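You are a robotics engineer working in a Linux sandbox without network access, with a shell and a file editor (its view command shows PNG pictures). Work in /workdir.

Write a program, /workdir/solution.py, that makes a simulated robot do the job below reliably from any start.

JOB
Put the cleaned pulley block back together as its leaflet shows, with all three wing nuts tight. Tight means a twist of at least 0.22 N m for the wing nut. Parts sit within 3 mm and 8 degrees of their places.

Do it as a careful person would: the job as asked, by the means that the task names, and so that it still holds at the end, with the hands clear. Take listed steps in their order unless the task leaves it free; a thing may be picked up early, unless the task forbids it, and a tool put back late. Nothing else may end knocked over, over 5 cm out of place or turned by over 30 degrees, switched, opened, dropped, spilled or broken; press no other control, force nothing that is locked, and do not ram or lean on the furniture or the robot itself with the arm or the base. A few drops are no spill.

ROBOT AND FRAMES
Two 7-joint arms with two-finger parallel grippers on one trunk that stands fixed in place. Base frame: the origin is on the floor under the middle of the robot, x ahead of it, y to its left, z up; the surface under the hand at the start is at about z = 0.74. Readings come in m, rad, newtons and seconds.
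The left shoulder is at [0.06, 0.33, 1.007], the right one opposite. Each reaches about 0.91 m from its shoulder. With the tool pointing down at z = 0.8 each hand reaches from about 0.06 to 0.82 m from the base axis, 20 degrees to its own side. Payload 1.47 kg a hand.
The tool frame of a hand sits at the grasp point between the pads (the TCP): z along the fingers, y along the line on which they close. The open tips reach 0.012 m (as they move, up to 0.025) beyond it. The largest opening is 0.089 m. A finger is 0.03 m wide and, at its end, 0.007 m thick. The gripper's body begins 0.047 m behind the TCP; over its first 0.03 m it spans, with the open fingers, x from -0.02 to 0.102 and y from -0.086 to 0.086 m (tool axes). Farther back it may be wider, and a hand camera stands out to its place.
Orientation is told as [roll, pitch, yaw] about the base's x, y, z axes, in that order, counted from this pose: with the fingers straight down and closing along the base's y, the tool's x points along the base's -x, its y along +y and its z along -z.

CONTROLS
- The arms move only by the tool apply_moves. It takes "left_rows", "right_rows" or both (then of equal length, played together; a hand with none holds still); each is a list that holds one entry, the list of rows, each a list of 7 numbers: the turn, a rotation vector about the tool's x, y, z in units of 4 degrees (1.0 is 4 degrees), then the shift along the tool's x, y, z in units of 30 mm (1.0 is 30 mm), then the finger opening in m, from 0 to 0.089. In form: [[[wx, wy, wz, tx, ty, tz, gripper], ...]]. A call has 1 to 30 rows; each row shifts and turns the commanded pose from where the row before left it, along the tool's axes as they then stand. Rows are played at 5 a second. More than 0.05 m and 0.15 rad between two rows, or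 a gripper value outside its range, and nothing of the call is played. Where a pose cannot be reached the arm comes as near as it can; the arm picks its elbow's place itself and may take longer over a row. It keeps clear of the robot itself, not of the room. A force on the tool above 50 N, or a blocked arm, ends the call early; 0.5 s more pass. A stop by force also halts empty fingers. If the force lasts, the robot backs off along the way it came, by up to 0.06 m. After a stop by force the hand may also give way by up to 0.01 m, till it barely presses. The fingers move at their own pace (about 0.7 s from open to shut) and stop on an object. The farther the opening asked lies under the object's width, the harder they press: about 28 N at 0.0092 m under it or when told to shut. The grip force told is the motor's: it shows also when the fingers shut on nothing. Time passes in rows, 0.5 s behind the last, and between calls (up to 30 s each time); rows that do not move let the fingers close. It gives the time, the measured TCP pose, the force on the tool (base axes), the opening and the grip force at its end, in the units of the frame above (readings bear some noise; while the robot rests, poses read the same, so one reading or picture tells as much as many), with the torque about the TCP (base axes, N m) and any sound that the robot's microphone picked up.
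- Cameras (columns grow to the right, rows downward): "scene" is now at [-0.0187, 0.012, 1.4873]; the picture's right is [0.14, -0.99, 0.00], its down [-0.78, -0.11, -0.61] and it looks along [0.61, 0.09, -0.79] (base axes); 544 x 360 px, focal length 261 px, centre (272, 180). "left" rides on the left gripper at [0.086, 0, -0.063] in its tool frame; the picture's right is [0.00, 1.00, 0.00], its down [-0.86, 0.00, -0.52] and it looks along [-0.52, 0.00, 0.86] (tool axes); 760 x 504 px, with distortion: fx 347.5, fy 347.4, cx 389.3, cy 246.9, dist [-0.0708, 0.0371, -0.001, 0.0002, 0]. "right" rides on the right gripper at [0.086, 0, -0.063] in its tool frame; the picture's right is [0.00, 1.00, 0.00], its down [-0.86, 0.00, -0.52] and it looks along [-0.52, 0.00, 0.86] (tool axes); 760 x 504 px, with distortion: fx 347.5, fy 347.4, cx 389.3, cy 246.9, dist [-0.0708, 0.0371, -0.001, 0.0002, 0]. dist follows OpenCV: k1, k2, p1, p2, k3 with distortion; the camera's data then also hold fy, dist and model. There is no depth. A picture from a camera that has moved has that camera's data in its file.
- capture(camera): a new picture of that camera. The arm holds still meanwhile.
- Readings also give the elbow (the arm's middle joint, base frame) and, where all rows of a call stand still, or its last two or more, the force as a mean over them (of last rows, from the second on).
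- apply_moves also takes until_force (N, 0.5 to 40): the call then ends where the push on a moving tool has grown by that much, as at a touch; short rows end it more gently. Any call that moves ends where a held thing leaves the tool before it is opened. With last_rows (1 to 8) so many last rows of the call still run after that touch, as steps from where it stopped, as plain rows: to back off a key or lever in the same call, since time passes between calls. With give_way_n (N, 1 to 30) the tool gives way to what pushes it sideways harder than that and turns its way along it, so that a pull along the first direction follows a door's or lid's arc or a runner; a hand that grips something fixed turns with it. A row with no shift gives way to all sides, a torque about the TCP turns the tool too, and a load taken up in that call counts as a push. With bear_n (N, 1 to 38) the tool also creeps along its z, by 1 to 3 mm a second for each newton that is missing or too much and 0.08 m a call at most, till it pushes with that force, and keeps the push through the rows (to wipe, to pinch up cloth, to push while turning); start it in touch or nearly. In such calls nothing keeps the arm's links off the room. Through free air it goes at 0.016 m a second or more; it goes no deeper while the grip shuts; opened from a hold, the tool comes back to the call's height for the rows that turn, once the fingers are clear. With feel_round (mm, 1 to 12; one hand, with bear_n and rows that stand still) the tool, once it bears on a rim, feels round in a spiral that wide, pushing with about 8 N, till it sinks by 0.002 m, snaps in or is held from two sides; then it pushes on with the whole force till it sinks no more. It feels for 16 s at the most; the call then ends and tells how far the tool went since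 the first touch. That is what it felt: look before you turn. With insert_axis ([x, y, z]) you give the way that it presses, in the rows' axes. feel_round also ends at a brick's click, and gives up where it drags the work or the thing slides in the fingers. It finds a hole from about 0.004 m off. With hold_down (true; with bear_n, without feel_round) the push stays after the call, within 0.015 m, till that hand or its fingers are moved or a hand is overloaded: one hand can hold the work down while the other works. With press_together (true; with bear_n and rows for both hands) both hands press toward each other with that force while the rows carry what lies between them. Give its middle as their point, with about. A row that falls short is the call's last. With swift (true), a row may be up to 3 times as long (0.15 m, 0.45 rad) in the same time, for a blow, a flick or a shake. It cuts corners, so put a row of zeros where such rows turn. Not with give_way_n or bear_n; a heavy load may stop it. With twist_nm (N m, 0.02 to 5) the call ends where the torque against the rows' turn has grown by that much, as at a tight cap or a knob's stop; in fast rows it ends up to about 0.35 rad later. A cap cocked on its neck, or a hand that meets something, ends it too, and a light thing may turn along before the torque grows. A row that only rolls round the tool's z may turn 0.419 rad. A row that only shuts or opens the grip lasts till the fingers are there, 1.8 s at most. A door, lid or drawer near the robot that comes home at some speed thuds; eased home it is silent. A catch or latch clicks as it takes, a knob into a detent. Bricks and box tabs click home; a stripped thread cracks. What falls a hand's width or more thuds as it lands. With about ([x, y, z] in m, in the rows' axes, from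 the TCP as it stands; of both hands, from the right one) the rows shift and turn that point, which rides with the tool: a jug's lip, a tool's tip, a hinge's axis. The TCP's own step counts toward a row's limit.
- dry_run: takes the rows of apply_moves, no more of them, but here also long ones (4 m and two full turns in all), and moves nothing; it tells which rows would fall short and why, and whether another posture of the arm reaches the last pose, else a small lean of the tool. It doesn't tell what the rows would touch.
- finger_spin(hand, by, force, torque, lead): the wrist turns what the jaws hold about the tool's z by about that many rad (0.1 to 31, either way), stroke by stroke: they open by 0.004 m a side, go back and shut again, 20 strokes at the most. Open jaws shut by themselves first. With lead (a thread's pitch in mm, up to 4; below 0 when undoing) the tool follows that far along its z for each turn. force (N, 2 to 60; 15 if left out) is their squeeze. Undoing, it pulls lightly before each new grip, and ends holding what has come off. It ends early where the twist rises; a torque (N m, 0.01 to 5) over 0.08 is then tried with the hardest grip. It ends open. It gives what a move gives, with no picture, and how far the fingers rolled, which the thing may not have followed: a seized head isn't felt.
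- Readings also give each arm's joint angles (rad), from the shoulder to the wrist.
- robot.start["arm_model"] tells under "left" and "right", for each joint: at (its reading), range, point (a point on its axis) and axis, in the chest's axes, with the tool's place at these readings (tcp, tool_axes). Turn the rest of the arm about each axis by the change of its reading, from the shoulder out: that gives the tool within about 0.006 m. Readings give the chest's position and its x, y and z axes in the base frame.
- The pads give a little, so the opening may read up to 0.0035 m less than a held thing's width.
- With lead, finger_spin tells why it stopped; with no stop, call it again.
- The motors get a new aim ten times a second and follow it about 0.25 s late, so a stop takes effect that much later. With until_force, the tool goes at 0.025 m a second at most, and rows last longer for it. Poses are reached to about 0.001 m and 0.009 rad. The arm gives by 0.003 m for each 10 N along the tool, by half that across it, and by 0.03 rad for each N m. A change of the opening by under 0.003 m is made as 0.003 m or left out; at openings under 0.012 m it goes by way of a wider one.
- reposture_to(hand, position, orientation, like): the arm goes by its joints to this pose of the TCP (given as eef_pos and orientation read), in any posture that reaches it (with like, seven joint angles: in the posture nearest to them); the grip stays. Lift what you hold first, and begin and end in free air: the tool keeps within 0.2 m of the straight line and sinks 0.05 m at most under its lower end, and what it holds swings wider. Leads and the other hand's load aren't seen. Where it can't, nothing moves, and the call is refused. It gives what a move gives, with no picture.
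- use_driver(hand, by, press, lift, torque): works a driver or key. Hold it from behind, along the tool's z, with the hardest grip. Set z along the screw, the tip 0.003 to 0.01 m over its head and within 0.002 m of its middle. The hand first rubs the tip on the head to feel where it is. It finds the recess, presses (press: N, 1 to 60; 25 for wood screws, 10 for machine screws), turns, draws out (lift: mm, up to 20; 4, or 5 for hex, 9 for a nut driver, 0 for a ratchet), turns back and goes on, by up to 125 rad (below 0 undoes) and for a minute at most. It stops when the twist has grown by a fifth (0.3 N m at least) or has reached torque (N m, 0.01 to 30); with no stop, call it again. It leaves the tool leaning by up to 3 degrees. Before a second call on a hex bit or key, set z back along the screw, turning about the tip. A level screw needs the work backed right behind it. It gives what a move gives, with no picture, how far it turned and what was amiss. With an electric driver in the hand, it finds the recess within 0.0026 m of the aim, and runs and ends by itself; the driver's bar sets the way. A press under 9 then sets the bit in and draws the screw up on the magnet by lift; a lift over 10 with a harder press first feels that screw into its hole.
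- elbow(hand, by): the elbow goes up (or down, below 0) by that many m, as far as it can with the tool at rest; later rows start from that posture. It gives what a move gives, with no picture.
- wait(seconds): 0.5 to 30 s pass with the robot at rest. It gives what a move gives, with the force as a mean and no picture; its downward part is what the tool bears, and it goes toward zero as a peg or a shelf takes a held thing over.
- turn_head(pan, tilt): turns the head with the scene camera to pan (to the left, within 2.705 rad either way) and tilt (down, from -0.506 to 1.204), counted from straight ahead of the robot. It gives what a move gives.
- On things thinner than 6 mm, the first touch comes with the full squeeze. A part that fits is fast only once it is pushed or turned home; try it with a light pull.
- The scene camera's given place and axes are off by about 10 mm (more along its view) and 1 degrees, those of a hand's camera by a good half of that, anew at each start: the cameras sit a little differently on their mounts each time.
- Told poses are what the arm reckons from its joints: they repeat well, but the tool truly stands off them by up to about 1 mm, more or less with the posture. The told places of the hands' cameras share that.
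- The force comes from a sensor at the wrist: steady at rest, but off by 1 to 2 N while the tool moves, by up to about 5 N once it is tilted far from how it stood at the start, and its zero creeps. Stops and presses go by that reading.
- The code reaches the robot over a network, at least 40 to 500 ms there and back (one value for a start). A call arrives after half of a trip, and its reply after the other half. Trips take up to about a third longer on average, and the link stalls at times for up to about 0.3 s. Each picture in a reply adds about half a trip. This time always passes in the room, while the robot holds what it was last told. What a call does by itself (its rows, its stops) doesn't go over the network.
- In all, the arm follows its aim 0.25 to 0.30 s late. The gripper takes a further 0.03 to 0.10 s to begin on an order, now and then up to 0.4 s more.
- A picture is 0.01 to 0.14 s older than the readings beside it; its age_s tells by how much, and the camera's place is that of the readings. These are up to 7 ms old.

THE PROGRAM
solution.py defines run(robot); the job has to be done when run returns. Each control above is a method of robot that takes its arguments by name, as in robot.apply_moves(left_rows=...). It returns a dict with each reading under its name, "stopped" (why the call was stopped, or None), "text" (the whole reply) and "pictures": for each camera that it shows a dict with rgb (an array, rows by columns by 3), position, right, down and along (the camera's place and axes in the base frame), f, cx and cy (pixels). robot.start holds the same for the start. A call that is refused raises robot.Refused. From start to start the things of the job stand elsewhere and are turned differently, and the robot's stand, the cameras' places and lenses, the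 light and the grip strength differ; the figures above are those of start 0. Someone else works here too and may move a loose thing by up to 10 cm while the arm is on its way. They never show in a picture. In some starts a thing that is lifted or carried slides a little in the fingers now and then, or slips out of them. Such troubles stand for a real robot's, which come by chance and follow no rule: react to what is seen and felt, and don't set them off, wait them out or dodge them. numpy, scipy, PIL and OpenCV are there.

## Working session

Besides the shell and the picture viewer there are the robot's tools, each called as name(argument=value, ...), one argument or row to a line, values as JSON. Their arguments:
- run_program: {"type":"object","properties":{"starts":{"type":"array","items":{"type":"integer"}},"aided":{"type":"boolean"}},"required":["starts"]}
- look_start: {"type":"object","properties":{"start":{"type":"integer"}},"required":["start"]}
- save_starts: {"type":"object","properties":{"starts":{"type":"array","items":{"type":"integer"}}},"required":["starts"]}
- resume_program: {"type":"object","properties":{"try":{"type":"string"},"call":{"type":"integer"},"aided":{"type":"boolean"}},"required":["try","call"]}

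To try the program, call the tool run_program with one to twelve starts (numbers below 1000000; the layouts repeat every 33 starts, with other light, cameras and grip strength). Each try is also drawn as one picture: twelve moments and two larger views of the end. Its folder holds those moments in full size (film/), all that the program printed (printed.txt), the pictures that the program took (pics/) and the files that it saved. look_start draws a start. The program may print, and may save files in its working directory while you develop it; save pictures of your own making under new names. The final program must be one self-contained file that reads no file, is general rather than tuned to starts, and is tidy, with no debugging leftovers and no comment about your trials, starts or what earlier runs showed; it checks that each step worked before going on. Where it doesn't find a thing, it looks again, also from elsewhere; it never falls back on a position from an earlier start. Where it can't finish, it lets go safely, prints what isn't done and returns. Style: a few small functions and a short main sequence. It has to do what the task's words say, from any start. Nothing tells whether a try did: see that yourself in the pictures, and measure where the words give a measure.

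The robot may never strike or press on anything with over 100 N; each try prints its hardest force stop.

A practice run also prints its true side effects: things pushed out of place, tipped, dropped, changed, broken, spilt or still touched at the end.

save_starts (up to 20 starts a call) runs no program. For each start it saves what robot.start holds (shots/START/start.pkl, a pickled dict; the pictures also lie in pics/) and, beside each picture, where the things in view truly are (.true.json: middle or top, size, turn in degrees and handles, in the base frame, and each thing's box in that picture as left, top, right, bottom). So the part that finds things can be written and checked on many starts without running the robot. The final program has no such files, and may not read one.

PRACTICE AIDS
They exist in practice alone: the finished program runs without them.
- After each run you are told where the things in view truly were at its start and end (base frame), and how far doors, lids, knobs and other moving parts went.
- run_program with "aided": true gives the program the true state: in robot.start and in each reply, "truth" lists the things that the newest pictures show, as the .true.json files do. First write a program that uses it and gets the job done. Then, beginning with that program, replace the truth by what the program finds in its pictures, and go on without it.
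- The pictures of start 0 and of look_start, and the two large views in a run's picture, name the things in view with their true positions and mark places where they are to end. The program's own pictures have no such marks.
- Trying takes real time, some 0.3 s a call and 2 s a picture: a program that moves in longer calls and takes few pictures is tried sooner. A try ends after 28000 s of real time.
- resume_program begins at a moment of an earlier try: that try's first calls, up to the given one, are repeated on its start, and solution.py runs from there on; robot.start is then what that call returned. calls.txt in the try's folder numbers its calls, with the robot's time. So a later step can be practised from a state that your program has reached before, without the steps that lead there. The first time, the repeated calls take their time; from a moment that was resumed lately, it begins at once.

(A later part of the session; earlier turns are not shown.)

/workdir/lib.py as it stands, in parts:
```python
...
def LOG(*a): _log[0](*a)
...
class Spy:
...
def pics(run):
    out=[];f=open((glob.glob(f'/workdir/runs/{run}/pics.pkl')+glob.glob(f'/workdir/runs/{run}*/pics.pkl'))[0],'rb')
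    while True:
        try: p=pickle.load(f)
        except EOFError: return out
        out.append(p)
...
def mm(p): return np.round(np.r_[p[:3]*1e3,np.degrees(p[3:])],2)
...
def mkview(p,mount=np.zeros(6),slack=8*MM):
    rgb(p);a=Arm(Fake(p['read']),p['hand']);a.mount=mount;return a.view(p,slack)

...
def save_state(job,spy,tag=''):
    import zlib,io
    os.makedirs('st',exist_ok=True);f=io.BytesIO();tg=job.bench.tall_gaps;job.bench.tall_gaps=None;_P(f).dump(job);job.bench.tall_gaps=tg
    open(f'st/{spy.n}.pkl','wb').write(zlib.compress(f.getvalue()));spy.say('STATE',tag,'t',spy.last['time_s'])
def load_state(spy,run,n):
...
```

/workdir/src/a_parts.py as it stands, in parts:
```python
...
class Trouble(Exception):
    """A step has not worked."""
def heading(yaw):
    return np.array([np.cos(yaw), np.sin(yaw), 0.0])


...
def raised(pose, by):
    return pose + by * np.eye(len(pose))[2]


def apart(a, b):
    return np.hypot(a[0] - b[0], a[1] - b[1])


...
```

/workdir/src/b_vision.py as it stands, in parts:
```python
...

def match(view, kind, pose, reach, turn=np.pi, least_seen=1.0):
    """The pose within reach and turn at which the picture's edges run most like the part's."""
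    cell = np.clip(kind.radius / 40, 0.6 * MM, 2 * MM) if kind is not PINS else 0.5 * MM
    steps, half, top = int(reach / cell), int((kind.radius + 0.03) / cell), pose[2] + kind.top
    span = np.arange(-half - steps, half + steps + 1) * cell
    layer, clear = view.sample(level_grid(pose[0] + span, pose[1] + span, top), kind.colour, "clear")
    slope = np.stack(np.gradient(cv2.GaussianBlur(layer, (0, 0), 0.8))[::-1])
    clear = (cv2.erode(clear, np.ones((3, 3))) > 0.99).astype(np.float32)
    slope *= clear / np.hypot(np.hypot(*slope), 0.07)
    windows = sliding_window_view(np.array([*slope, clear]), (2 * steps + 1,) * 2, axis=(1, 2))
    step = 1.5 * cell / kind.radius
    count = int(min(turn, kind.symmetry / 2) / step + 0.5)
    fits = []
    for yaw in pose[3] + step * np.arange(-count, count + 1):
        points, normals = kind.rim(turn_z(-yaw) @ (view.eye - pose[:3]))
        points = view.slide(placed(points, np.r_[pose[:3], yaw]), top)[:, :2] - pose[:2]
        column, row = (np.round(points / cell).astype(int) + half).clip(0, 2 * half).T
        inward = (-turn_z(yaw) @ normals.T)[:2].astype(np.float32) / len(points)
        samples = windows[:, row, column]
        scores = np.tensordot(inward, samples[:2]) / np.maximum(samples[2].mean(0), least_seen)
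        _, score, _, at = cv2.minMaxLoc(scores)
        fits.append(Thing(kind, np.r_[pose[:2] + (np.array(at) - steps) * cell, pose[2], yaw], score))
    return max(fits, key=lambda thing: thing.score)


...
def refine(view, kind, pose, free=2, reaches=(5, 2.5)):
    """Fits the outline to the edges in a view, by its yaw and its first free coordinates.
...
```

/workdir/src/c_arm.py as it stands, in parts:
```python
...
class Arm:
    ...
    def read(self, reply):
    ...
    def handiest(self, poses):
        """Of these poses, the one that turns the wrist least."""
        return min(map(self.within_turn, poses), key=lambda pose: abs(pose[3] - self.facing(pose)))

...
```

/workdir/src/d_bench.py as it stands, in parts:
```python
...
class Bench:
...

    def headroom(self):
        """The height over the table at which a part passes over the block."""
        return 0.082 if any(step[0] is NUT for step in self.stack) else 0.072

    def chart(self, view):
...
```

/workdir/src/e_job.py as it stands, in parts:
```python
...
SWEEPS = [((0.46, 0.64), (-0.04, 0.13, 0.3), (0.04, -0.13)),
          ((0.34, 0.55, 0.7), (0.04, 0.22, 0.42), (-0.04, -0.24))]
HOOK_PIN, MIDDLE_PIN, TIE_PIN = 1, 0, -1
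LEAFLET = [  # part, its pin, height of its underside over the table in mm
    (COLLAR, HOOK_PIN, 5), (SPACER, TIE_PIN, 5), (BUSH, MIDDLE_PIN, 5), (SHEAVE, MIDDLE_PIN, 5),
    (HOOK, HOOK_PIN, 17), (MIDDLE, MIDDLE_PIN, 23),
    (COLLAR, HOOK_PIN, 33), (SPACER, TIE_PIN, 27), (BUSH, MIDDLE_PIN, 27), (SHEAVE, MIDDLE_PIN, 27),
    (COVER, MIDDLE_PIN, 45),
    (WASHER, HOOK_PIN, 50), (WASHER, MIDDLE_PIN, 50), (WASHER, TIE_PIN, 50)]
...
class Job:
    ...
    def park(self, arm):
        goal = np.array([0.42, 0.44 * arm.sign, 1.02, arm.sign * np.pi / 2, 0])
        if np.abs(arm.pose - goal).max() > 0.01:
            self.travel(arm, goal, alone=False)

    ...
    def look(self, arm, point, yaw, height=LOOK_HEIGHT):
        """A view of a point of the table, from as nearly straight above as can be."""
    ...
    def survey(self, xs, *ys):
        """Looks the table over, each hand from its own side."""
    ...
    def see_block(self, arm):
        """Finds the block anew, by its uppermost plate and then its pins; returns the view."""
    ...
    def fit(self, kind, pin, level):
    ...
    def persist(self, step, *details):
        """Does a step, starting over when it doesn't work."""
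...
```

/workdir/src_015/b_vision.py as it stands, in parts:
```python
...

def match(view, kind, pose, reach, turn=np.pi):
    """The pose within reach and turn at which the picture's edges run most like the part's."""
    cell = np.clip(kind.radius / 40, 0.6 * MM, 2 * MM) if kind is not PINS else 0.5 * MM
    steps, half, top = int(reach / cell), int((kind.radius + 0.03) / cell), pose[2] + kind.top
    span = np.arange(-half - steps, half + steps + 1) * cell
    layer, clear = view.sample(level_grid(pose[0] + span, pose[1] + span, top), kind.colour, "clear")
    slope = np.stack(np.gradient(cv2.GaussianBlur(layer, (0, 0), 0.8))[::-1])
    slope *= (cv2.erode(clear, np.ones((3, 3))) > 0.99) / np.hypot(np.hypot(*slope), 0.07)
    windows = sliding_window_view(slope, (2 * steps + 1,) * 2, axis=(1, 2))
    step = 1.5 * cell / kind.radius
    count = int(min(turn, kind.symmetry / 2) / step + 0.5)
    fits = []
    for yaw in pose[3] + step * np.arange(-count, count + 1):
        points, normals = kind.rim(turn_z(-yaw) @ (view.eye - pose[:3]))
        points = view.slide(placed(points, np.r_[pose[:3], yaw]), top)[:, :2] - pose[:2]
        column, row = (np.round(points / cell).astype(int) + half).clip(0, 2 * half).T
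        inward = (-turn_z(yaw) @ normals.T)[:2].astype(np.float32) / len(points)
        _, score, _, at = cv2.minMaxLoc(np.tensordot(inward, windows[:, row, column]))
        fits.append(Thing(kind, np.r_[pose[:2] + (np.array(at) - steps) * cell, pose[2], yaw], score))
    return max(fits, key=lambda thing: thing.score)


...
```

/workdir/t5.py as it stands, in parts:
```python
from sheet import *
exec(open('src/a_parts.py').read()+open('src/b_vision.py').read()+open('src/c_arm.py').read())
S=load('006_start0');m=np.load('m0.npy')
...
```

```bash
cd /workdir && cat src/e_job.py
```

```text
# ---------------------------------------------------------------- the job

LOOK_HEIGHT = 0.21
CARRY_HEIGHT = 0.034
LEANS = np.radians([0, 15, 25, 35, 45, 55, -15])
WORK_SITE = np.array([0.43, 0.0])
SWEEPS = [((0.46, 0.64), (-0.04, 0.13, 0.3), (0.04, -0.13)),
          ((0.34, 0.55, 0.7), (0.04, 0.22, 0.42), (-0.04, -0.24))]
HOOK_PIN, MIDDLE_PIN, TIE_PIN = 1, 0, -1
LEAFLET = [  # part, its pin, height of its underside over the table in mm
    (COLLAR, HOOK_PIN, 5), (SPACER, TIE_PIN, 5), (BUSH, MIDDLE_PIN, 5), (SHEAVE, MIDDLE_PIN, 5),
    (HOOK, HOOK_PIN, 17), (MIDDLE, MIDDLE_PIN, 23),
    (COLLAR, HOOK_PIN, 33), (SPACER, TIE_PIN, 27), (BUSH, MIDDLE_PIN, 27), (SHEAVE, MIDDLE_PIN, 27),
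    (COVER, MIDDLE_PIN, 45),
    (WASHER, HOOK_PIN, 50), (WASHER, MIDDLE_PIN, 50), (WASHER, TIE_PIN, 50)]
NUT_LEVEL = 52
THREAD_LEFT = 6.5 * MM
LEAD_PER_RADIAN = 1.25 * MM / (2 * np.pi)
WING_GRIP = 11.5 * MM
WING_ROOM = 0.042
SEATED_TORQUE = 0.12
TIGHT_TORQUE = 0.32


@dataclass
class Hold:
    """How a part sits in a hand: its pose as seen from the upright hand, and the hand's lean."""
    kind: Kind
    offset: np.ndarray
    lean: float
    origin: np.ndarray

    @classmethod
    def planned(cls, thing, turn, lean):
        kind = thing.kind
        contact = np.array([-np.sign(lean) * 0.007, 0, tip_depth(kind.width)])
        contact = on_tool(contact, np.r_[0, 0, 0, 0, lean])
        rise = max(kind.tips, TABLE + 0.3 * MM - thing.pose[2]) + 0.004 * abs(np.sin(lean))
        offset = np.r_[contact - turn_z(turn) @ [kind.grip_at, 0, rise], turn]
        return cls(kind, offset, lean, thing.pose)

    def hand(self, pose):
        yaw = pose[3] - self.offset[3]
        return np.r_[pose[:3] - turn_z(yaw) @ self.offset[:3], yaw, self.lean]

    def part(self, hand):
        return np.r_[placed(self.offset[:3], hand), hand[3] + self.offset[3]]

    def settle(self, hand, pose):
        """Takes note of where the part really is; the jaws centre it between them."""
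        along, _, up = turn_z(-hand[3]) @ (pose[:3] - hand[:3])
        self.offset = np.r_[along, 0, up, pose[3] - hand[3]]


@dataclass
class Nut:
    """A nut on its pin: the yaw of its wings on the block, its height over its seat, its twist."""
    wings: float
    height: float
    twist: float = 0.0


class Job:
    def __init__(self, robot):
        self.arms = [Arm(robot, "left"), Arm(robot, "right")]
        self.bench = Bench()
        self.sighted_by, self.nuts = None, {}
        for arm in self.arms:
            self.bench.chart(arm.view(robot.start["pictures"][arm.side], slack=8 * MM))

    # getting about

    def allows(self, arm, pose):
        return arm.reaches(pose) and self.bench.clears(pose)

    def park(self, arm):
        goal = np.array([0.42, 0.44 * arm.sign, 1.02, arm.sign * np.pi / 2, 0])
        if np.abs(arm.pose - goal).max() > 0.01:
            self.travel(arm, goal, alone=False)

    def travel(self, arm, goal, alone=True):
        """Takes a hand up, over and down to goal, with the other hand out of its way."""
        if alone:
            self.park(self.arms[arm is self.arms[0]])
        if not arm.hold:
            arm.lift_elbow()
        route = [arm.above(arm.pose), arm.above(goal)]
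        if not all(self.allows(arm, pose) for pose in np.linspace(*route, 20)[1:-1]):
            middle = np.mean(route, axis=0)[:3].clip(max=[0.45, 0.35, 2])
            route[1:1] = [np.r_[middle, pose[3:]] for pose in route]
        arm.move(*route, goal)

    def carry(self, arm, goal):
        """Takes the held part to goal just above the loose parts, and higher only over the block."""
        hold, gaps = arm.hold, self.bench.gaps(TABLE + 0.025)
        low = hold.hand(np.r_[0, 0, TABLE + CARRY_HEIGHT, 0])[2]
        way = eased(arm.pose, goal, 0.03)
        reach = max(hold.kind.radius, 0.04) + 0.015 + 0.15 * abs(np.sin(goal[4]))
        heights = np.where(gap_at(gaps, way) < reach, low + self.bench.headroom() - CARRY_HEIGHT, low)
        run = np.linalg.norm(way[:, None, :2] - way[:, :2], axis=2)
        way[:, 2] = np.max(heights - np.maximum(run - 0.02, 0), axis=1)
        start = np.r_[arm.pose[:2], way[0, 2], arm.pose[3:]]
        arm.follow(np.vstack([eased(arm.pose, start), way, eased(way[-1], goal)]))

    # looking

    def look(self, arm, point, yaw, height=LOOK_HEIGHT):
        """A view of a point of the table, from as nearly straight above as can be."""
        inward, arm.opening = heading(arm.facing(point)), WIDE_OPEN
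        for back, turn, lean in product((0, 0.03, 0.06, 0.1, 0.15), np.radians(
                [0, 30, -30, 60, -60, 90, -90, 135, -135, 180]), np.radians([20, 35, 50, 0])):
            eye = np.r_[point[:2], TABLE + height] + back * inward
            axes = tool_axes(np.r_[eye, yaw + turn, lean])
            pose = arm.within_turn(np.r_[eye - axes @ CAMERA, yaw + turn, lean])
            right, down, along = CAMERA_AXES @ axes.T @ (np.r_[point[:2], TABLE] - eye)
            if -0.4 < down / along < 0.12 and abs(right / along) < 0.7 and self.allows(arm, pose):
                self.travel(arm, pose)
                return arm.view()
        raise Trouble("found no pose to look from")

    def survey(self, xs, *ys):
        """Looks the table over, each hand from its own side."""
        for arm, row in zip(self.arms, ys):
            arm.opening = WIDE_OPEN
            for i, y in enumerate(row):
                for x in xs[::(-1) ** i]:
                    pose = np.array([x, y + arm.sign * CAMERA[0], 0.98, arm.sign * np.pi / 2, 0])
                    pose = arm.within_turn(pose)
                    if self.allows(arm, pose):
                        self.travel(arm, pose)
                        self.bench.note(arm.view(slack=8 * MM))
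        LOG("survey", [(t.kind.name, *mm(t.pose)[:2].round().tolist(), round(float(t.score), 2)) for t in self.bench.things])

    def calibrate(self, arm, pose):
        """Works out the camera's mounting error from views of the cheek plate all round."""
        views, poses = [], []
        for i, turn in enumerate(np.radians([-140, -100, -60, -20, 20, 60, 100, 140]) * arm.sign):
            yaw = arm.facing(pose) + turn
            aside = heading(yaw + np.pi / 2) * (0, 0.06, 0, -0.06)[i % 4]
            views.append(self.look(arm, pose[:3] + aside, yaw, (0.2, 0.28)[i % 2]))
            rough = match(views[-1], CHEEK, pose, 0.03, 0.2)
            poses.append(refine(views[-1], CHEEK, rough.pose, 3, (8, 5, 2.5)).pose)
        arm.mount, pose = solve_mount(views, poses)
        LOG("mount", arm.side, arm.mount * 1e3, mm(pose))
        return pose

    def inspect(self, thing):
        """Has the hand that would take a thing look at it closely; forgets it if it isn't there."""
        kind, pose, bench = thing.kind, thing.pose, self.bench
        arm, hold = self.plan_grasp(thing, self.arms)
        if bench.stack and self.sighted_by is not arm:
            self.see_block(arm)
        view = self.look(arm, middle_of(kind, pose), hold.hand(pose)[3] if hold else arm.facing(pose))
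        bench.note(view)
        bench.things = [t for t in bench.things if t not in bench.near(thing) or t.kind is not kind]
        seen = locate(view, kind, pose)
        if seen:
            bench.enter(seen)
            return arm, seen

    def find(self, kind):
        """A loose part of this kind, and the arm that has just seen it."""
        sweeps = list(SWEEPS)
        for _ in range(12):
            things = [thing for thing in self.bench.things if thing.kind is kind]
            if not things and not sweeps:
                break
            if not things:
                self.survey(*sweeps.pop(0))
            elif found := self.inspect(max(things, key=lambda thing: thing.score)):
                return found
        raise Trouble(f"no {kind.name} is to be seen")

    def see_block(self, arm):
        """Finds the block anew, by its uppermost plate and then its pins; returns the view."""
        bench = self.bench
        for aside in (0, 0.04, -0.04, 0):
            yaw = arm.handiest([np.r_[bench.block + [0, 0, 0, turn], 0] for turn in (0, np.pi)])[3]
            view = self.look(arm, bench.block[:3] + aside * heading(yaw + np.pi / 2), yaw)
            parts = bench.stacked()
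            mark = [part for part in parts if part.kind in (PINS, MIDDLE, COVER)][-1]
            open_view = view.without(parts[parts.index(mark) + 1:] if mark.kind is not PINS else [])
            rough = match(open_view, mark.kind, mark.pose, 0.012, 0.2, least_seen=0.3)
            if rough.score < 0.55:
                rough = match(view, mark.kind, mark.pose, 0.12, 1.5)
            seen = refine(open_view, mark.kind, rough.pose, 2, (4, 2.5))
            pins = refine(view, PINS, seen.pose - (mark.pose - bench.block), 2, (2.5, 2))
            LOG("block", arm.side, mm(pins.pose - bench.block), round(rough.score, 2), round(seen.score, 2), round(pins.score, 2))
            if rough.score > 0.55 and pins.score > 0.4:
                moved, bench.block = apart(pins.pose, bench.block), pins.pose
                if moved < 0.015:
                    self.sighted_by = arm
                    return view
        raise Trouble("the block is not to be seen")

    # picking up and putting down

    def plan_grasp(self, thing, arms):
        """The arm and the hold that take a thing with the least lean and room for the fingers.

        If there is no such hold, it is None and the arm is the nearest.
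        """
        kind, gaps, plans = thing.kind, self.bench.gaps(thing.pose[2] + 2 * MM, thing), []
        turns = np.radians([0, 180] if kind.symmetry else np.arange(0, 360, 15))
        if kind is WASHER and thing.pose[2] > TABLE:
            turns = thing.pose[3] - self.bench.peg_yaw + np.radians([0, 180, 12, -12, 168, 192])
        reach = kind.width / 2 + 0.013
        fingers = np.array([(x, y * s, 0.02) for x in (-0.014, 0, 0.014)
                            for y in (reach - 0.007, reach) for s in (1, -1)])
        for arm, turn, lean in product(arms, turns, LEANS[:3] if kind is COVER else LEANS):
            hold = Hold.planned(thing, turn, lean)
            hand = arm.within_turn(hold.hand(thing.pose))
            if self.allows(arm, hand) and self.allows(arm, raised(hand, 0.035)):
                room = gap_at(gaps, on_tool(fingers, hand)).min()
                cost = (abs(lean) + (lean != 0) + 50 * max(0.012 - room, 0)
                        + apart(hand, arm.shoulder) + 0.03 * abs(hand[3] - arm.facing(hand)))
                plans.append((cost, arm, hold))
        plans += [(10 + apart(thing.pose, arm.shoulder), arm, None) for arm in arms]
        return min(plans, key=lambda plan: plan[0])[1:]

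    def pick(self, arm, thing, hold):
        kind, hand = thing.kind, arm.within_turn(hold.hand(thing.pose))
        arm.opening = kind.width + (0.03 if kind is CHEEK else 0.012)
        self.travel(arm, raised(hand, 0.045 if kind is CHEEK else 0.03))
        still = match(arm.view(), kind, thing.pose, (arm.opening - kind.width) / 3, 0.05)
        LOG("hover", kind.name, arm.side, np.degrees(hold.lean), round(still.score, 2), mm(still.pose - thing.pose))
        if still.score < 0.35:
            raise Trouble(f"the {kind.name} has been moved")
        if arm.feel(hand, 6, 0.024):
            LOG("touch", mm(arm.measured() - hand))
            if arm.place[2] > hand[2] + 4 * MM:
                raise Trouble(f"the fingers have met something over the {kind.name}")
            arm.move(raised(arm.pose, tip_depth(kind.width) - tip_depth(arm.width) + 0.5 * MM))
        arm.grip(0)
        hold.settle(arm.measured(), thing.pose)
        arm.hold = hold
        LOG("gripped", arm.width, mm(arm.measured() - hand))
        if not arm.holds():
            raise Trouble(f"the jaws have not closed on the {kind.name}")
        self.bench.remove(thing)

    def release(self, arm):
        arm.grip(arm.width + 0.008)
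        arm.hold = None
        arm.move(arm.above(arm.pose))

    def put_down(self, arm, poses):
        """Sets the held part down at the one of these poses that suits the wrist best."""
        hold = arm.hold
        hand = arm.handiest([hold.hand(pose) for pose in poses])
        self.carry(arm, raised(hand, 0.015))
        arm.feel(raised(hand, -4 * MM), 4)
        pose = hold.part(arm.measured())
        self.bench.enter(Thing(hold.kind, np.r_[pose[:2], poses[0][2], pose[3]], 3.0))
        self.release(arm)

    def draw_nearer(self, arm, thing):
        """Hooks the fingertips behind a cover plate that is out of reach and draws it in."""
        if thing.kind is not COVER:
            raise Trouble(f"no hand reaches the {thing.kind.name}")
        arm.opening = 0.02
        yaw = arm.handiest([np.r_[thing.pose + [0, 0, 0, s * np.pi / 2], 0] for s in (1, -1)])[3]
        behind = raised(thing.pose[:3], 1.5 * MM) - heading(yaw) * (COVER.width / 2 + 0.01)
        corner = np.array([-FINGER_HALF_WIDTH, 0, tip_depth(arm.opening)])
        hands = [np.r_[behind - on_tool(corner, np.r_[0, 0, 0, yaw, lean]), yaw, lean]
                 for lean in np.radians([25, 35, 45, 55, 62])]
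        hands = [h for h in hands if self.allows(arm, h) and self.allows(arm, raised(h, 0.02))]
        if not hands:
            raise Trouble("no hand reaches behind the cover plate")
        self.travel(arm, raised(hands[0], 0.02))
        if not arm.feel(hands[0], 4):
            arm.feel(hands[0] + np.r_[0.095 * heading(yaw), 0, 0], 10, 0.024)
            thing.pose = thing.pose + np.r_[arm.place[:2] - hands[0][:2], 0, 0] * 0.93
        LOG("drawn", np.degrees(hands[0][4]), mm(arm.measured() - hands[0]), arm.stopped)
        arm.move(arm.above(arm.pose))

    def take(self, kind):
        """Picks up a part; one that is reached only with a leaning hand is first brought nearer."""
        for _ in range(3):
            arm, thing = self.find(kind)
            arm, hold = self.plan_grasp(thing, [arm])
            if not hold:
                self.draw_nearer(arm, thing)
                continue
            self.pick(arm, thing, hold)
            if hold.lean == 0 or kind in (CHEEK, MIDDLE, COVER, WASHER):
                return arm
            near = np.r_[0.45, np.clip(arm.place[1], -0.2, 0.3)]
            rim = np.pad(kind.edges[:, :2], ((0, 0), (0, 1)))
            self.put_down(arm, [self.bench.free_spot(rim, [thing.pose[3]], near)])
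        raise Trouble(f"can't get an upright hold of the {kind.name}")

    def let_go(self):
        """Puts back what a hand still holds, and draws both hands up."""
        for arm in self.arms:
            if arm.holds():
                self.put_down(arm, [arm.hold.origin])
            elif arm.hold:
                self.bench.things.append(Thing(arm.hold.kind, np.r_[arm.place[:2], TABLE, 0], 3.0))
                self.release(arm)
            elif arm.pose[2] < TRAVEL_HEIGHT - 0.005:
                arm.move(arm.above(arm.pose))

    # putting together

    def set_up_block(self):
        """Brings the cheek plate to a clear place in reach of both hands and calibrates on it."""
        arm, bench = self.take(CHEEK), self.bench
        line = np.outer(np.arange(-0.08, 0.12, 0.02), [1, 0, 0])
        site = bench.free_spot(line, np.radians([0, 90, 180, 270]), WORK_SITE)
        self.put_down(arm, [site, site + [0, 0, 0, np.pi]])
        for arm in (arm, self.arms[arm is self.arms[0]]):
            site = self.calibrate(arm, site)
        bench.block, bench.stack = site, [(CHEEK, MIDDLE_PIN, 0), (PINS, MIDDLE_PIN, 0)]
        bench.things = [thing for thing in bench.things if thing.kind is not CHEEK]

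    def lower_onto(self, arm, kind, pin, level):
        """Lowers the held part down its pin, feeling round if it misses."""
        place, hold = self.bench.place_of(kind, pin, level), arm.hold
        place[3] += 0 if kind.symmetry else hold.offset[3]
        turns = np.arange(0, 2 * np.pi, kind.symmetry or np.pi)
        seat = arm.handiest([hold.hand(place + [0, 0, 0, turn]) for turn in turns])
        if kind is NUT:
            seat[3] = arm.facing(seat) + np.pi / 2
        over = raised(seat, self.bench.headroom() - level * MM)
        self.carry(arm, over)
        self.sighted_by = None
        slack = {SHEAVE: 16 * MM, NUT: 9 * MM}.get(kind, 4 * MM - min(kind.tips, 0))
        arm.feel(raised(seat, PIN_HEIGHT + 3 * MM - level * MM), 4, 0.02)
        for force in (10, 30 if kind is SHEAVE else 10):
            if arm.place[2] > seat[2] + slack and arm.holds():
                arm.feel(np.r_[arm.pose[:2], seat[2] - 4 * MM, seat[3:]], 4.5, 0.018)
                LOG("seat", kind.name, bool(arm.stopped), mm(arm.measured() - seat), arm.force)
            if arm.place[2] > seat[2] + slack and arm.holds():
                arm.feel_round(force)
                LOG("felt round", mm(arm.measured() - seat), arm.force)
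        if not arm.holds() or not -2.5 * MM < arm.place[2] - seat[2] < slack:
            if arm.feel(np.r_[arm.pose[:2], over[2:]], 8, 0.02) and arm.holds():
                self.release(arm)
            raise Trouble(f"the {kind.name} has not gone down its pin")

    def press_home(self, arm, place):
        """Presses a sheave, which may sit tight on its bush, down with the fingertips."""
        arm.opening = 0.03
        top = raised(place, SHEAVE.top + tip_depth(arm.opening))
        hand = arm.handiest([np.r_[top + [0, 0, 0, turn], 0] for turn in (0, np.pi)])
        self.travel(arm, raised(hand, 0.025))
        arm.feel(raised(hand, -3 * MM), 5, 0.02)
        LOG("press", mm(arm.measured() - hand))
        if arm.place[2] > hand[2] + 1 * MM:
            arm.feel(raised(hand, -0.025), 38, 0.01)
            LOG("pressed", mm(arm.measured() - hand))
        rest, self.sighted_by = arm.place[2] - hand[2], None
        arm.move(arm.above(arm.pose))
        return abs(rest) < 2.2 * MM

    def nearest_arm(self):
        return min(self.arms, key=lambda arm: apart(arm.pose, self.bench.block))

    def is_on(self, kind, pin, level):
        arm = self.nearest_arm()
        view = self.see_block(arm)
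        place = self.bench.place_of(kind, pin, level)
        if kind is HOOK:
            view = self.look(arm, middle_of(kind, place), arm.pose[3])
        shown = match(view, kind, place, 2 * MM, 0.3)
        LOG("on", kind.name, round(shown.score, 2), mm(shown.pose - place))
        return shown.score > 0.5 and (kind is not SHEAVE or self.press_home(arm, place))

    def fit(self, kind, pin, level):
        for _ in range(8):
            try:
                arm = self.take(kind)
                self.lower_onto(arm, kind, pin, level)
                self.release(arm)
            except Trouble as trouble:
                LOG("TROUBLE", trouble)
                self.let_go()
            if self.is_on(kind, pin, level):
                return self.bench.stack.append((kind, pin, level))
        raise Trouble(f"the {kind.name} won't go on")

    # the nuts

    def start_nut(self, pin):
        """Turns a nut onto its pin till a light pull shows that it holds."""
        arm = self.take(NUT)
        self.lower_onto(arm, NUT, pin, NUT_LEVEL)
        yaw = arm.pose[3]
        for _ in range(3):
            crossed = arm.twist(yaw - np.pi, bear_n=4, twist_nm=SEATED_TORQUE)
            LOG("started", crossed, mm(arm.measured()), arm.force, arm.moment)
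            arm.ease_off()
            held = arm.feel(raised(arm.pose, 4 * MM), 4, 0.006)
            if not arm.holds():
                break
            if held:
                self.bench.stack.append((NUT, pin, NUT_LEVEL))
                self.nuts[pin] = Nut(arm.pose[3] - self.bench.block[3], THREAD_LEFT)
                return self.release(arm)
            arm.twist(yaw, twist_nm=SEATED_TORQUE)
            arm.feel(raised(arm.pose, -7 * MM), 3, 0.008)
        raise Trouble("the wing nut has not caught its thread")

    def tighten(self, arm, zero):
        """Turns a nut on in small steps, pressing the block to the table; returns the last twist."""
        force, twist = 20, 0
        arm.play(np.array([arm.pose] * 4), bear_n=force)
        while twist < TIGHT_TORQUE and arm.pose[3] > arm.facing(arm.pose) - np.radians(150):
            arm.twist(arm.pose[3] - 0.17, step=0.1, bear_n=force)
            force, twist = min(force + 3, 38), arm.moment[2] - zero
            LOG("twist", round(twist, 2), mm(arm.measured()), arm.force, arm.width)
        arm.ease_off()
        return twist

    def screw_down(self, pin):
        """Runs a nut down by its wings, half a turn at a time, till it is tight."""
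        arm, nut, bench = self.nearest_arm(), self.nuts[pin], self.bench
        self.see_block(arm)
        seat = raised(bench.place_of(NUT, pin, NUT_LEVEL)[:3], WING_GRIP + tip_depth(4 * MM))
        facing, arm.opening = arm.facing(seat), WING_ROOM
        yaw = facing + wrap(bench.block[3] + nut.wings - facing, np.pi)
        self.travel(arm, np.r_[raised(seat, nut.height + 0.015), yaw, 0])
        if arm.feel(raised(arm.pose, -0.015), 5, 0.024):
            raise Trouble("the fingers have met something beside the wing nut")
        for _ in range(22):
            start, zero = arm.pose[3], arm.moment[2]
            arm.grip(0)
            if not 2 * MM < arm.width < 6 * MM:
                arm.grip(WING_ROOM)
                nut.wings += np.pi / 3
                raise Trouble("the jaws have not closed on the wings")
            if nut.twist >= SEATED_TORQUE or arm.twist(facing - np.pi / 2, 0.6 * MM, twist_nm=SEATED_TORQUE):
                nut.twist = self.tighten(arm, zero)
                seat[:2] = arm.place[:2]
            wings = arm.pose[3]
            nut.height = max(nut.height - (start - wings) * LEAD_PER_RADIAN, 0)
            LOG("stroke", round(nut.height * 1e3, 2), arm.width, arm.force, arm.moment)
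            arm.grip(WING_ROOM)
            if nut.twist >= TIGHT_TORQUE:
                arm.adopt_reading()
                self.see_block(arm)
            nut.wings = wings - bench.block[3]
            if nut.twist >= TIGHT_TORQUE:
                return
            arm.play(np.linspace(arm.pose, np.r_[raised(seat, nut.height), wings + np.pi, 0], 9)[1:])
        raise Trouble("the wing nut does not get tight")

    def persist(self, step, *details):
        """Does a step, starting over when it doesn't work."""
        for tries_left in reversed(range(5)):
            try:
                return step(*details)
            except Trouble as trouble:
                LOG("TROUBLE", trouble)
                self.let_go()
                if not tries_left:
                    raise
```

```bash
cd /workdir && grep -n "def see_block" -A24 src_015/e_job.py; cat t14.py; ls runs; cat lg
```

```text
163:    def see_block(self, arm):
164-        """Finds the pins anew, as this hand's camera has them; returns the view."""
165-        bench = self.bench
166-        for aside in (0, 0.04, -0.04, 0):
167-            yaw = arm.handiest([np.r_[bench.block + [0, 0, 0, turn], 0] for turn in (0, np.pi)])[3]
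168-            view = self.look(arm, bench.block[:3] + aside * heading(yaw + np.pi / 2), yaw)
169-            rough = match(view, PINS, bench.block, 0.012, 0.15)
170-            if rough.score < 0.55:
171-                rough = match(view, PINS, bench.block, 0.12)
172-            fine = refine([view], PINS, rough.pose, 2, (2.5, 2))
173-            LOG("block", arm.side, mm(fine.pose - bench.block), round(rough.score, 2), round(fine.score, 2))
174-            if rough.score > 0.55 and fine.score > 0.5:
175-                moved, bench.block = apart(fine.pose, bench.block), fine.pose
176-                if moved < 0.015:
177-                    self.sighted_by = arm
178-                    return view
179-        raise Trouble("the pins are not to be seen")
180-
181-    # picking up and putting down
182-
183-    def plan_grasp(self, thing, arms):
184-        """The arm and the hold that take a thing with the least lean and room for the fingers.
185-
186-        If there is no such hold, it is None and the arm is the nearest.
187-        """
from lib import *
import re
for run in sys.argv[1:]:
    L=open(f'runs/{run}/log.txt').read();P={p['n']:p for p in pics(run)}
    S=[int(n) for n in re.findall(r'\[(\d+)\] STATE',L)]
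    out=[]
    for n,side in re.findall(r'\[(\d+)\] block (\w+)',L):
        n=int(n)
        job=load_state(None,run,max([s for s in S if s<n] or S[:1]))
        B=job.bench;arm=[a for a in job.arms if a.side==side][0]
        v=mkview(P[n],arm.mount,2*MM);parts=B.stacked()
        mark=[t for t in parts if t.kind in(PINS,MIDDLE,COVER)][-1]
        ov=v.without(parts[parts.index(mark)+1:] if mark.kind is not PINS else [])
        r=match(ov,mark.kind,mark.pose,0.012,0.2,0.3);s=refine(ov,mark.kind,r.pose,2,(4,2.5));p=refine(v,PINS,s.pose-(mark.pose-B.block),2,(2.5,2))
        out.append(f'{n} {mark.kind.name[:3]} {mm(p.pose-B.block)[[0,1,3]].round(1)} {mm(p.pose-s.pose+mark.pose-B.block)[[0,1,3]].round(1)} {r.score:.2f} {s.score:.2f} {p.score:.2f}')
    print('\n'.join(out[-17:]))
003_start4
004_start0
005_start0
006_start0
007_start0
008_start0
009_start0
010_start0
011_start0
011_start11
011_start13
011_start22
011_start29
011_start31
011_start4
011_start9
012_start0
012_start13
012_start22
012_start4
012_start9
013_start0
014_start22
014_start42
014_start55
014_start88
014_start9
015_start0
015_start13
015_start22
015_start4
015_start9
016_start4
017_start4
018_start4
019_start4
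020_start4
021_start4
022_start4
#!/bin/bash
grep -v '^\[[0-9]*\]    ' /workdir/runs/$1*/log.txt
```

```bash
cd /workdir && cat > t14.py <<'EOF'
from lib import *
import re
for run in sys.argv[1:]:
    L=open(f'runs/{run}/log.txt').read();P={p['n']:p for p in pics(run)}
    S=[int(n) for n in re.findall(r'\[(\d+)\] STATE',L)]
    out=[]
    for n,side in re.findall(r'\[(\d+)\] block (\w+)',L):
        n=int(n)
        job=load_state(None,run,max([s for s in S if s<n] or S[:1]))
        B=job.bench;arm=[a for a in job.arms if a.side==side][0]
        v=mkview(P[n],arm.mount,2*MM)
        cov=any(s[0] is COVER for s in B.stack)
        kind,z=(CHEEK,0.045) if cov else (PINS,0)
        r=match(v,kind,raised(B.block,z),0.012,0.2);s=refine(v,kind,r.pose,2,(4,2.5));p=refine(v,PINS,raised(s.pose,-z),2,(2.5,2))
        out.append(f'{n} {kind.name[:3]} {mm(p.pose-B.block)[[0,1,3]].round(1)} {mm(p.pose-s.pose)[[0,1,3]].round(1)} {r.score:.2f} {s.score:.2f} {p.score:.2f}')
    print('\n'.join(out[-13:]))
EOF
python t14.py 015_start0 015_start13 022_start4
```

```text
196 pin [ 0.6  0.3 -0.4] [-0.  0. -0.] 0.80 0.63 0.58
199 pin [ 0.8  0.2 -0.3] [ 0.  -0.1 -0. ] 0.83 0.68 0.62
224 pin [ 1.   0.6 -0.6] [0.1 0.1 0.1] 0.79 0.65 0.63
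237 pin [ 0.1  0.  -0.5] [-0. -0. -0.] 0.82 0.61 0.63
254 pin [ 0.1  1.  -0.3] [-0.   0.1 -0. ] 0.87 0.67 0.63
262 pin [-0.4  1.7 -2.3] [-0.  0. -0.] 0.70 0.48 0.55
278 pin [-0.4 -3.6  2.6] [ 0.  -0.   0.1] 0.73 0.39 0.38
280 pin [-0.8 -0.6 -0. ] [ 0. -0. -0.] 0.89 0.75 0.80
295 pin [-0.8 -1.2  0. ] [-0.  0. -0.] 0.97 0.99 0.99
299 che [ 1.2  0.8 -0.1] [ 0.   0.3 -0.1] 0.98 0.87 0.92
315 che [1.1 0.8 0. ] [ 0.1  0.4 -0.1] 0.93 0.82 0.82
330 che [-0.  -0.3  0. ] [-0.   0.5 -0.1] 0.94 0.79 0.88
344 che [-0.3  0.1 -0.1] [-0.2  0.2 -0.1] 0.81 0.90 0.85
198 pin [-0.4 -1.3  0.1] [-0.  0. -0.] 0.98 1.00 0.99
211 pin [-0.6 -1.5  0. ] [-0.  0. -0.] 0.88 0.86 0.83
224 pin [ 0.2  0.4 -0.1] [-0.  -0.  -0.1] 0.83 0.74 0.70
227 pin [ 0.5  1.2 -0.3] [ 0. -0. -0.] 0.83 0.61 0.60
240 pin [ 0.4  1.4 -0.2] [ 0.1  0.  -0.3] 0.84 0.70 0.63
253 pin [-0.1 -0.3  0.6] [-0.1 -0.2  0.2] 0.81 0.65 0.65
272 pin [ 2.7 -0.4 -3.6] [-0.  -0.   0.1] 0.83 0.63 0.62
280 pin [-0.3 -1.5 -0.2] [-0.  0. -0.] 0.88 0.77 0.76
293 pin [-0.  -1.4 -0.2] [ 0. -0.  0.] 0.99 1.00 1.00
296 che [ 0.1  1.2 -0.3] [ 0.1 -0.7  0. ] 0.99 1.00 0.82
309 che [0.  1.  0.1] [-0.3 -0.5  0.4] 0.95 1.00 0.81
322 che [-0.2  0.1 -0.1] [-0.3 -0.7  0.3] 0.95 1.00 0.79
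335 che [0.1 0.4 0.1] [-0.2 -0.5  0.4] 0.83 1.00 0.76
386 che [-0. -0. -0.] [-0.4 -0.1  0. ] 0.85 0.94 0.89
388 che [-0.3  0.4  0. ] [-0.5  0.2  0. ] 0.82 0.85 0.67
446 che [ 1.   0.7 -4.2] [-0.4 -0.   0.1] 0.84 0.95 0.98
449 che [ 0.1 -0.8  0. ] [-0.5  0.1  0. ] 0.79 0.95 0.89
465 che [-0.9 -0.1  0.6] [-0.4  0.1  0.2] 0.74 0.86 0.83
469 che [-0.   0.3  0. ] [-0.5  0.1  0.2] 0.73 0.87 0.83
525 che [ 2.6 -0.1 -4. ] [-0.3  0.2  0.1] 0.77 0.94 0.95
527 che [ 0.1  0.2 -0. ] [-0.4  0.1  0.1] 0.81 0.95 0.92
538 che [ 0.8 -0.7 -0.4] [-0.4  0.1  0.1] 0.77 0.94 0.93
540 che [ 0.6 -0.6 -0.3] [-0.5  0.1  0.3] 0.77 0.93 0.85
551 che [ 3.3 -2.3 -4.6] [-0.4  0.1  0.2] 0.77 0.94 0.86
553 che [ 3.4 -2.3 -4.7] [-0.4  0.1  0. ] 0.80 0.95 0.95
564 che [ 7.1 -0.4 -9.9] [-0.4  0.2  0.1] 0.73 0.92 0.90
```

```bash
cd /workdir && python - <<'EOF'
import re
p='src/e_job.py';s=open(p).read()
a=s.index("    def see_block(self, arm):");b=s.index("    # picking up and putting down")
s=s[:a]+'''    def see_block(self, arm):
        """Finds the block anew, as this hand's camera has it; returns the view."""
        bench = self.bench
        mark, level = (CHEEK, COVER_LEVEL * MM) if bench.has(COVER) else (PINS, 0)
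        for aside in (0, 0.04, -0.04, 0):
            yaw = arm.handiest([np.r_[bench.block + [0, 0, 0, turn], 0] for turn in (0, np.pi)])[3]
            view = self.look(arm, bench.block[:3] + aside * heading(yaw + np.pi / 2), yaw)
            rough = match(view, mark, raised(bench.block, level), 0.012, 0.2)
            if rough.score < 0.55:
                rough = match(view, mark, raised(bench.block, level), 0.12)
            seen = refine(view, mark, rough.pose, 2, (4, 2.5))
            pins = refine(view, PINS, raised(seen.pose, -level), 2, (2.5, 2))
            LOG("block", arm.side, mm(pins.pose - bench.block), round(rough.score, 2), round(seen.score, 2), round(pins.score, 2))
            if rough.score > 0.55 and pins.score > 0.45:
                moved, bench.block = apart(pins.pose, bench.block), pins.pose
                if moved < 0.015:
                    self.sighted_by = arm
                    return view
        raise Trouble("the block is not to be seen")

'''+s[b:]
s=s.replace("HOOK_PIN, MIDDLE_PIN, TIE_PIN = 1, 0, -1\n","HOOK_PIN, MIDDLE_PIN, TIE_PIN = 1, 0, -1\nCOVER_LEVEL = 45\n").replace("(COVER, MIDDLE_PIN, 45)","(COVER, MIDDLE_PIN, COVER_LEVEL)")
open(p,'w').write(s)
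p='src/d_bench.py';s=open(p).read()
s=s.replace('''    def headroom(self):
        """The height over the table at which a part passes over the block."""
        return 0.082 if any(step[0] is NUT for step in self.stack) else 0.072
''','''    def has(self, kind):
        return any(step[0] is kind for step in self.stack)

    def headroom(self):
        """The height over the table at which a part passes over the block."""
        return 0.082 if self.has(NUT) else 0.072
''')
open(p,'w').write(s)
p='src/b_vision.py';s=open(p).read()
s=s.replace("turn=np.pi, least_seen=1.0):","turn=np.pi):")
s=s.replace('''    clear = (cv2.erode(clear, np.ones((3, 3))) > 0.99).astype(np.float32)
    slope *= clear / np.hypot(np.hypot(*slope), 0.07)
    windows = sliding_window_view(np.array([*slope, clear]), (2 * steps + 1,) * 2, axis=(1, 2))
''','''    slope *= (cv2.erode(clear, np.ones((3, 3))) > 0.99) / np.hypot(np.hypot(*slope), 0.07)
    windows = sliding_window_view(slope, (2 * steps + 1,) * 2, axis=(1, 2))
''').replace('''        samples = windows[:, row, column]
        scores = np.tensordot(inward, samples[:2]) / np.maximum(samples[2].mean(0), least_seen)
        _, score, _, at = cv2.minMaxLoc(scores)
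''','''        _, score, _, at = cv2.minMaxLoc(np.tensordot(inward, windows[:, row, column]))
''')
open(p,'w').write(s)
EOF
cat src_015/../src_015/*.py | grep -n "def fit" -A22 | head -40
cat > solution.py <<'EOF'
import sys; sys.path.insert(0,'/workdir')
from lib import *
def run(robot):
    spy=Spy(robot);job=Job(spy)
    try:
        job.survey(*SWEEPS[0])
        job.persist(job.set_up_block);save_state(job,spy,'block')
        for step in LEAFLET:
            job.fit(*step);save_state(job,spy,step[0].name)
        for pin in (HOOK_PIN,MIDDLE_PIN,TIE_PIN):
            job.persist(job.start_nut,pin);save_state(job,spy,'started')
            job.persist(job.screw_down,pin);save_state(job,spy,'tight')
        for pin in job.nuts: job.persist(job.screw_down,pin)
        print('done',[round(n.twist,2) for n in job.nuts.values()])
    except Trouble as t: print('not done',t)
    for a in job.arms: job.park(a)
EOF
python t14.py 022_start4 | tail -3
```

```text
980:    def fit(self, kind, pin, level):
981-        for _ in range(6):
982-            try:
983-                self.put_on(self.take(kind), kind, pin, level)
984-            except Trouble as trouble:
985-                LOG("TROUBLE", trouble)
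986-                self.let_go()
987-            if self.is_on(kind, pin, level):
988-                return self.bench.stack.append((kind, pin, level))
989-        raise Trouble(f"the {kind.name} won't go on")
990-
991-    def persist(self, step, *details):
992-        """Does a step, starting over when it doesn't work."""
993-        for tries_left in reversed(range(5)):
994-            try:
995-                return step(*details)
996-            except Trouble as trouble:
997-                LOG("TROUBLE", trouble)
998-                self.let_go()
999-                if not tries_left:
1000-                    raise
551 che [ 3.3 -2.3 -4.6] [-0.4  0.1  0.2] 0.77 0.94 0.86
553 che [ 3.4 -2.3 -4.7] [-0.4  0.1  0. ] 0.80 0.95 0.95
564 che [ 7.1 -0.4 -9.9] [-0.4  0.2  0.1] 0.73 0.92 0.90
```

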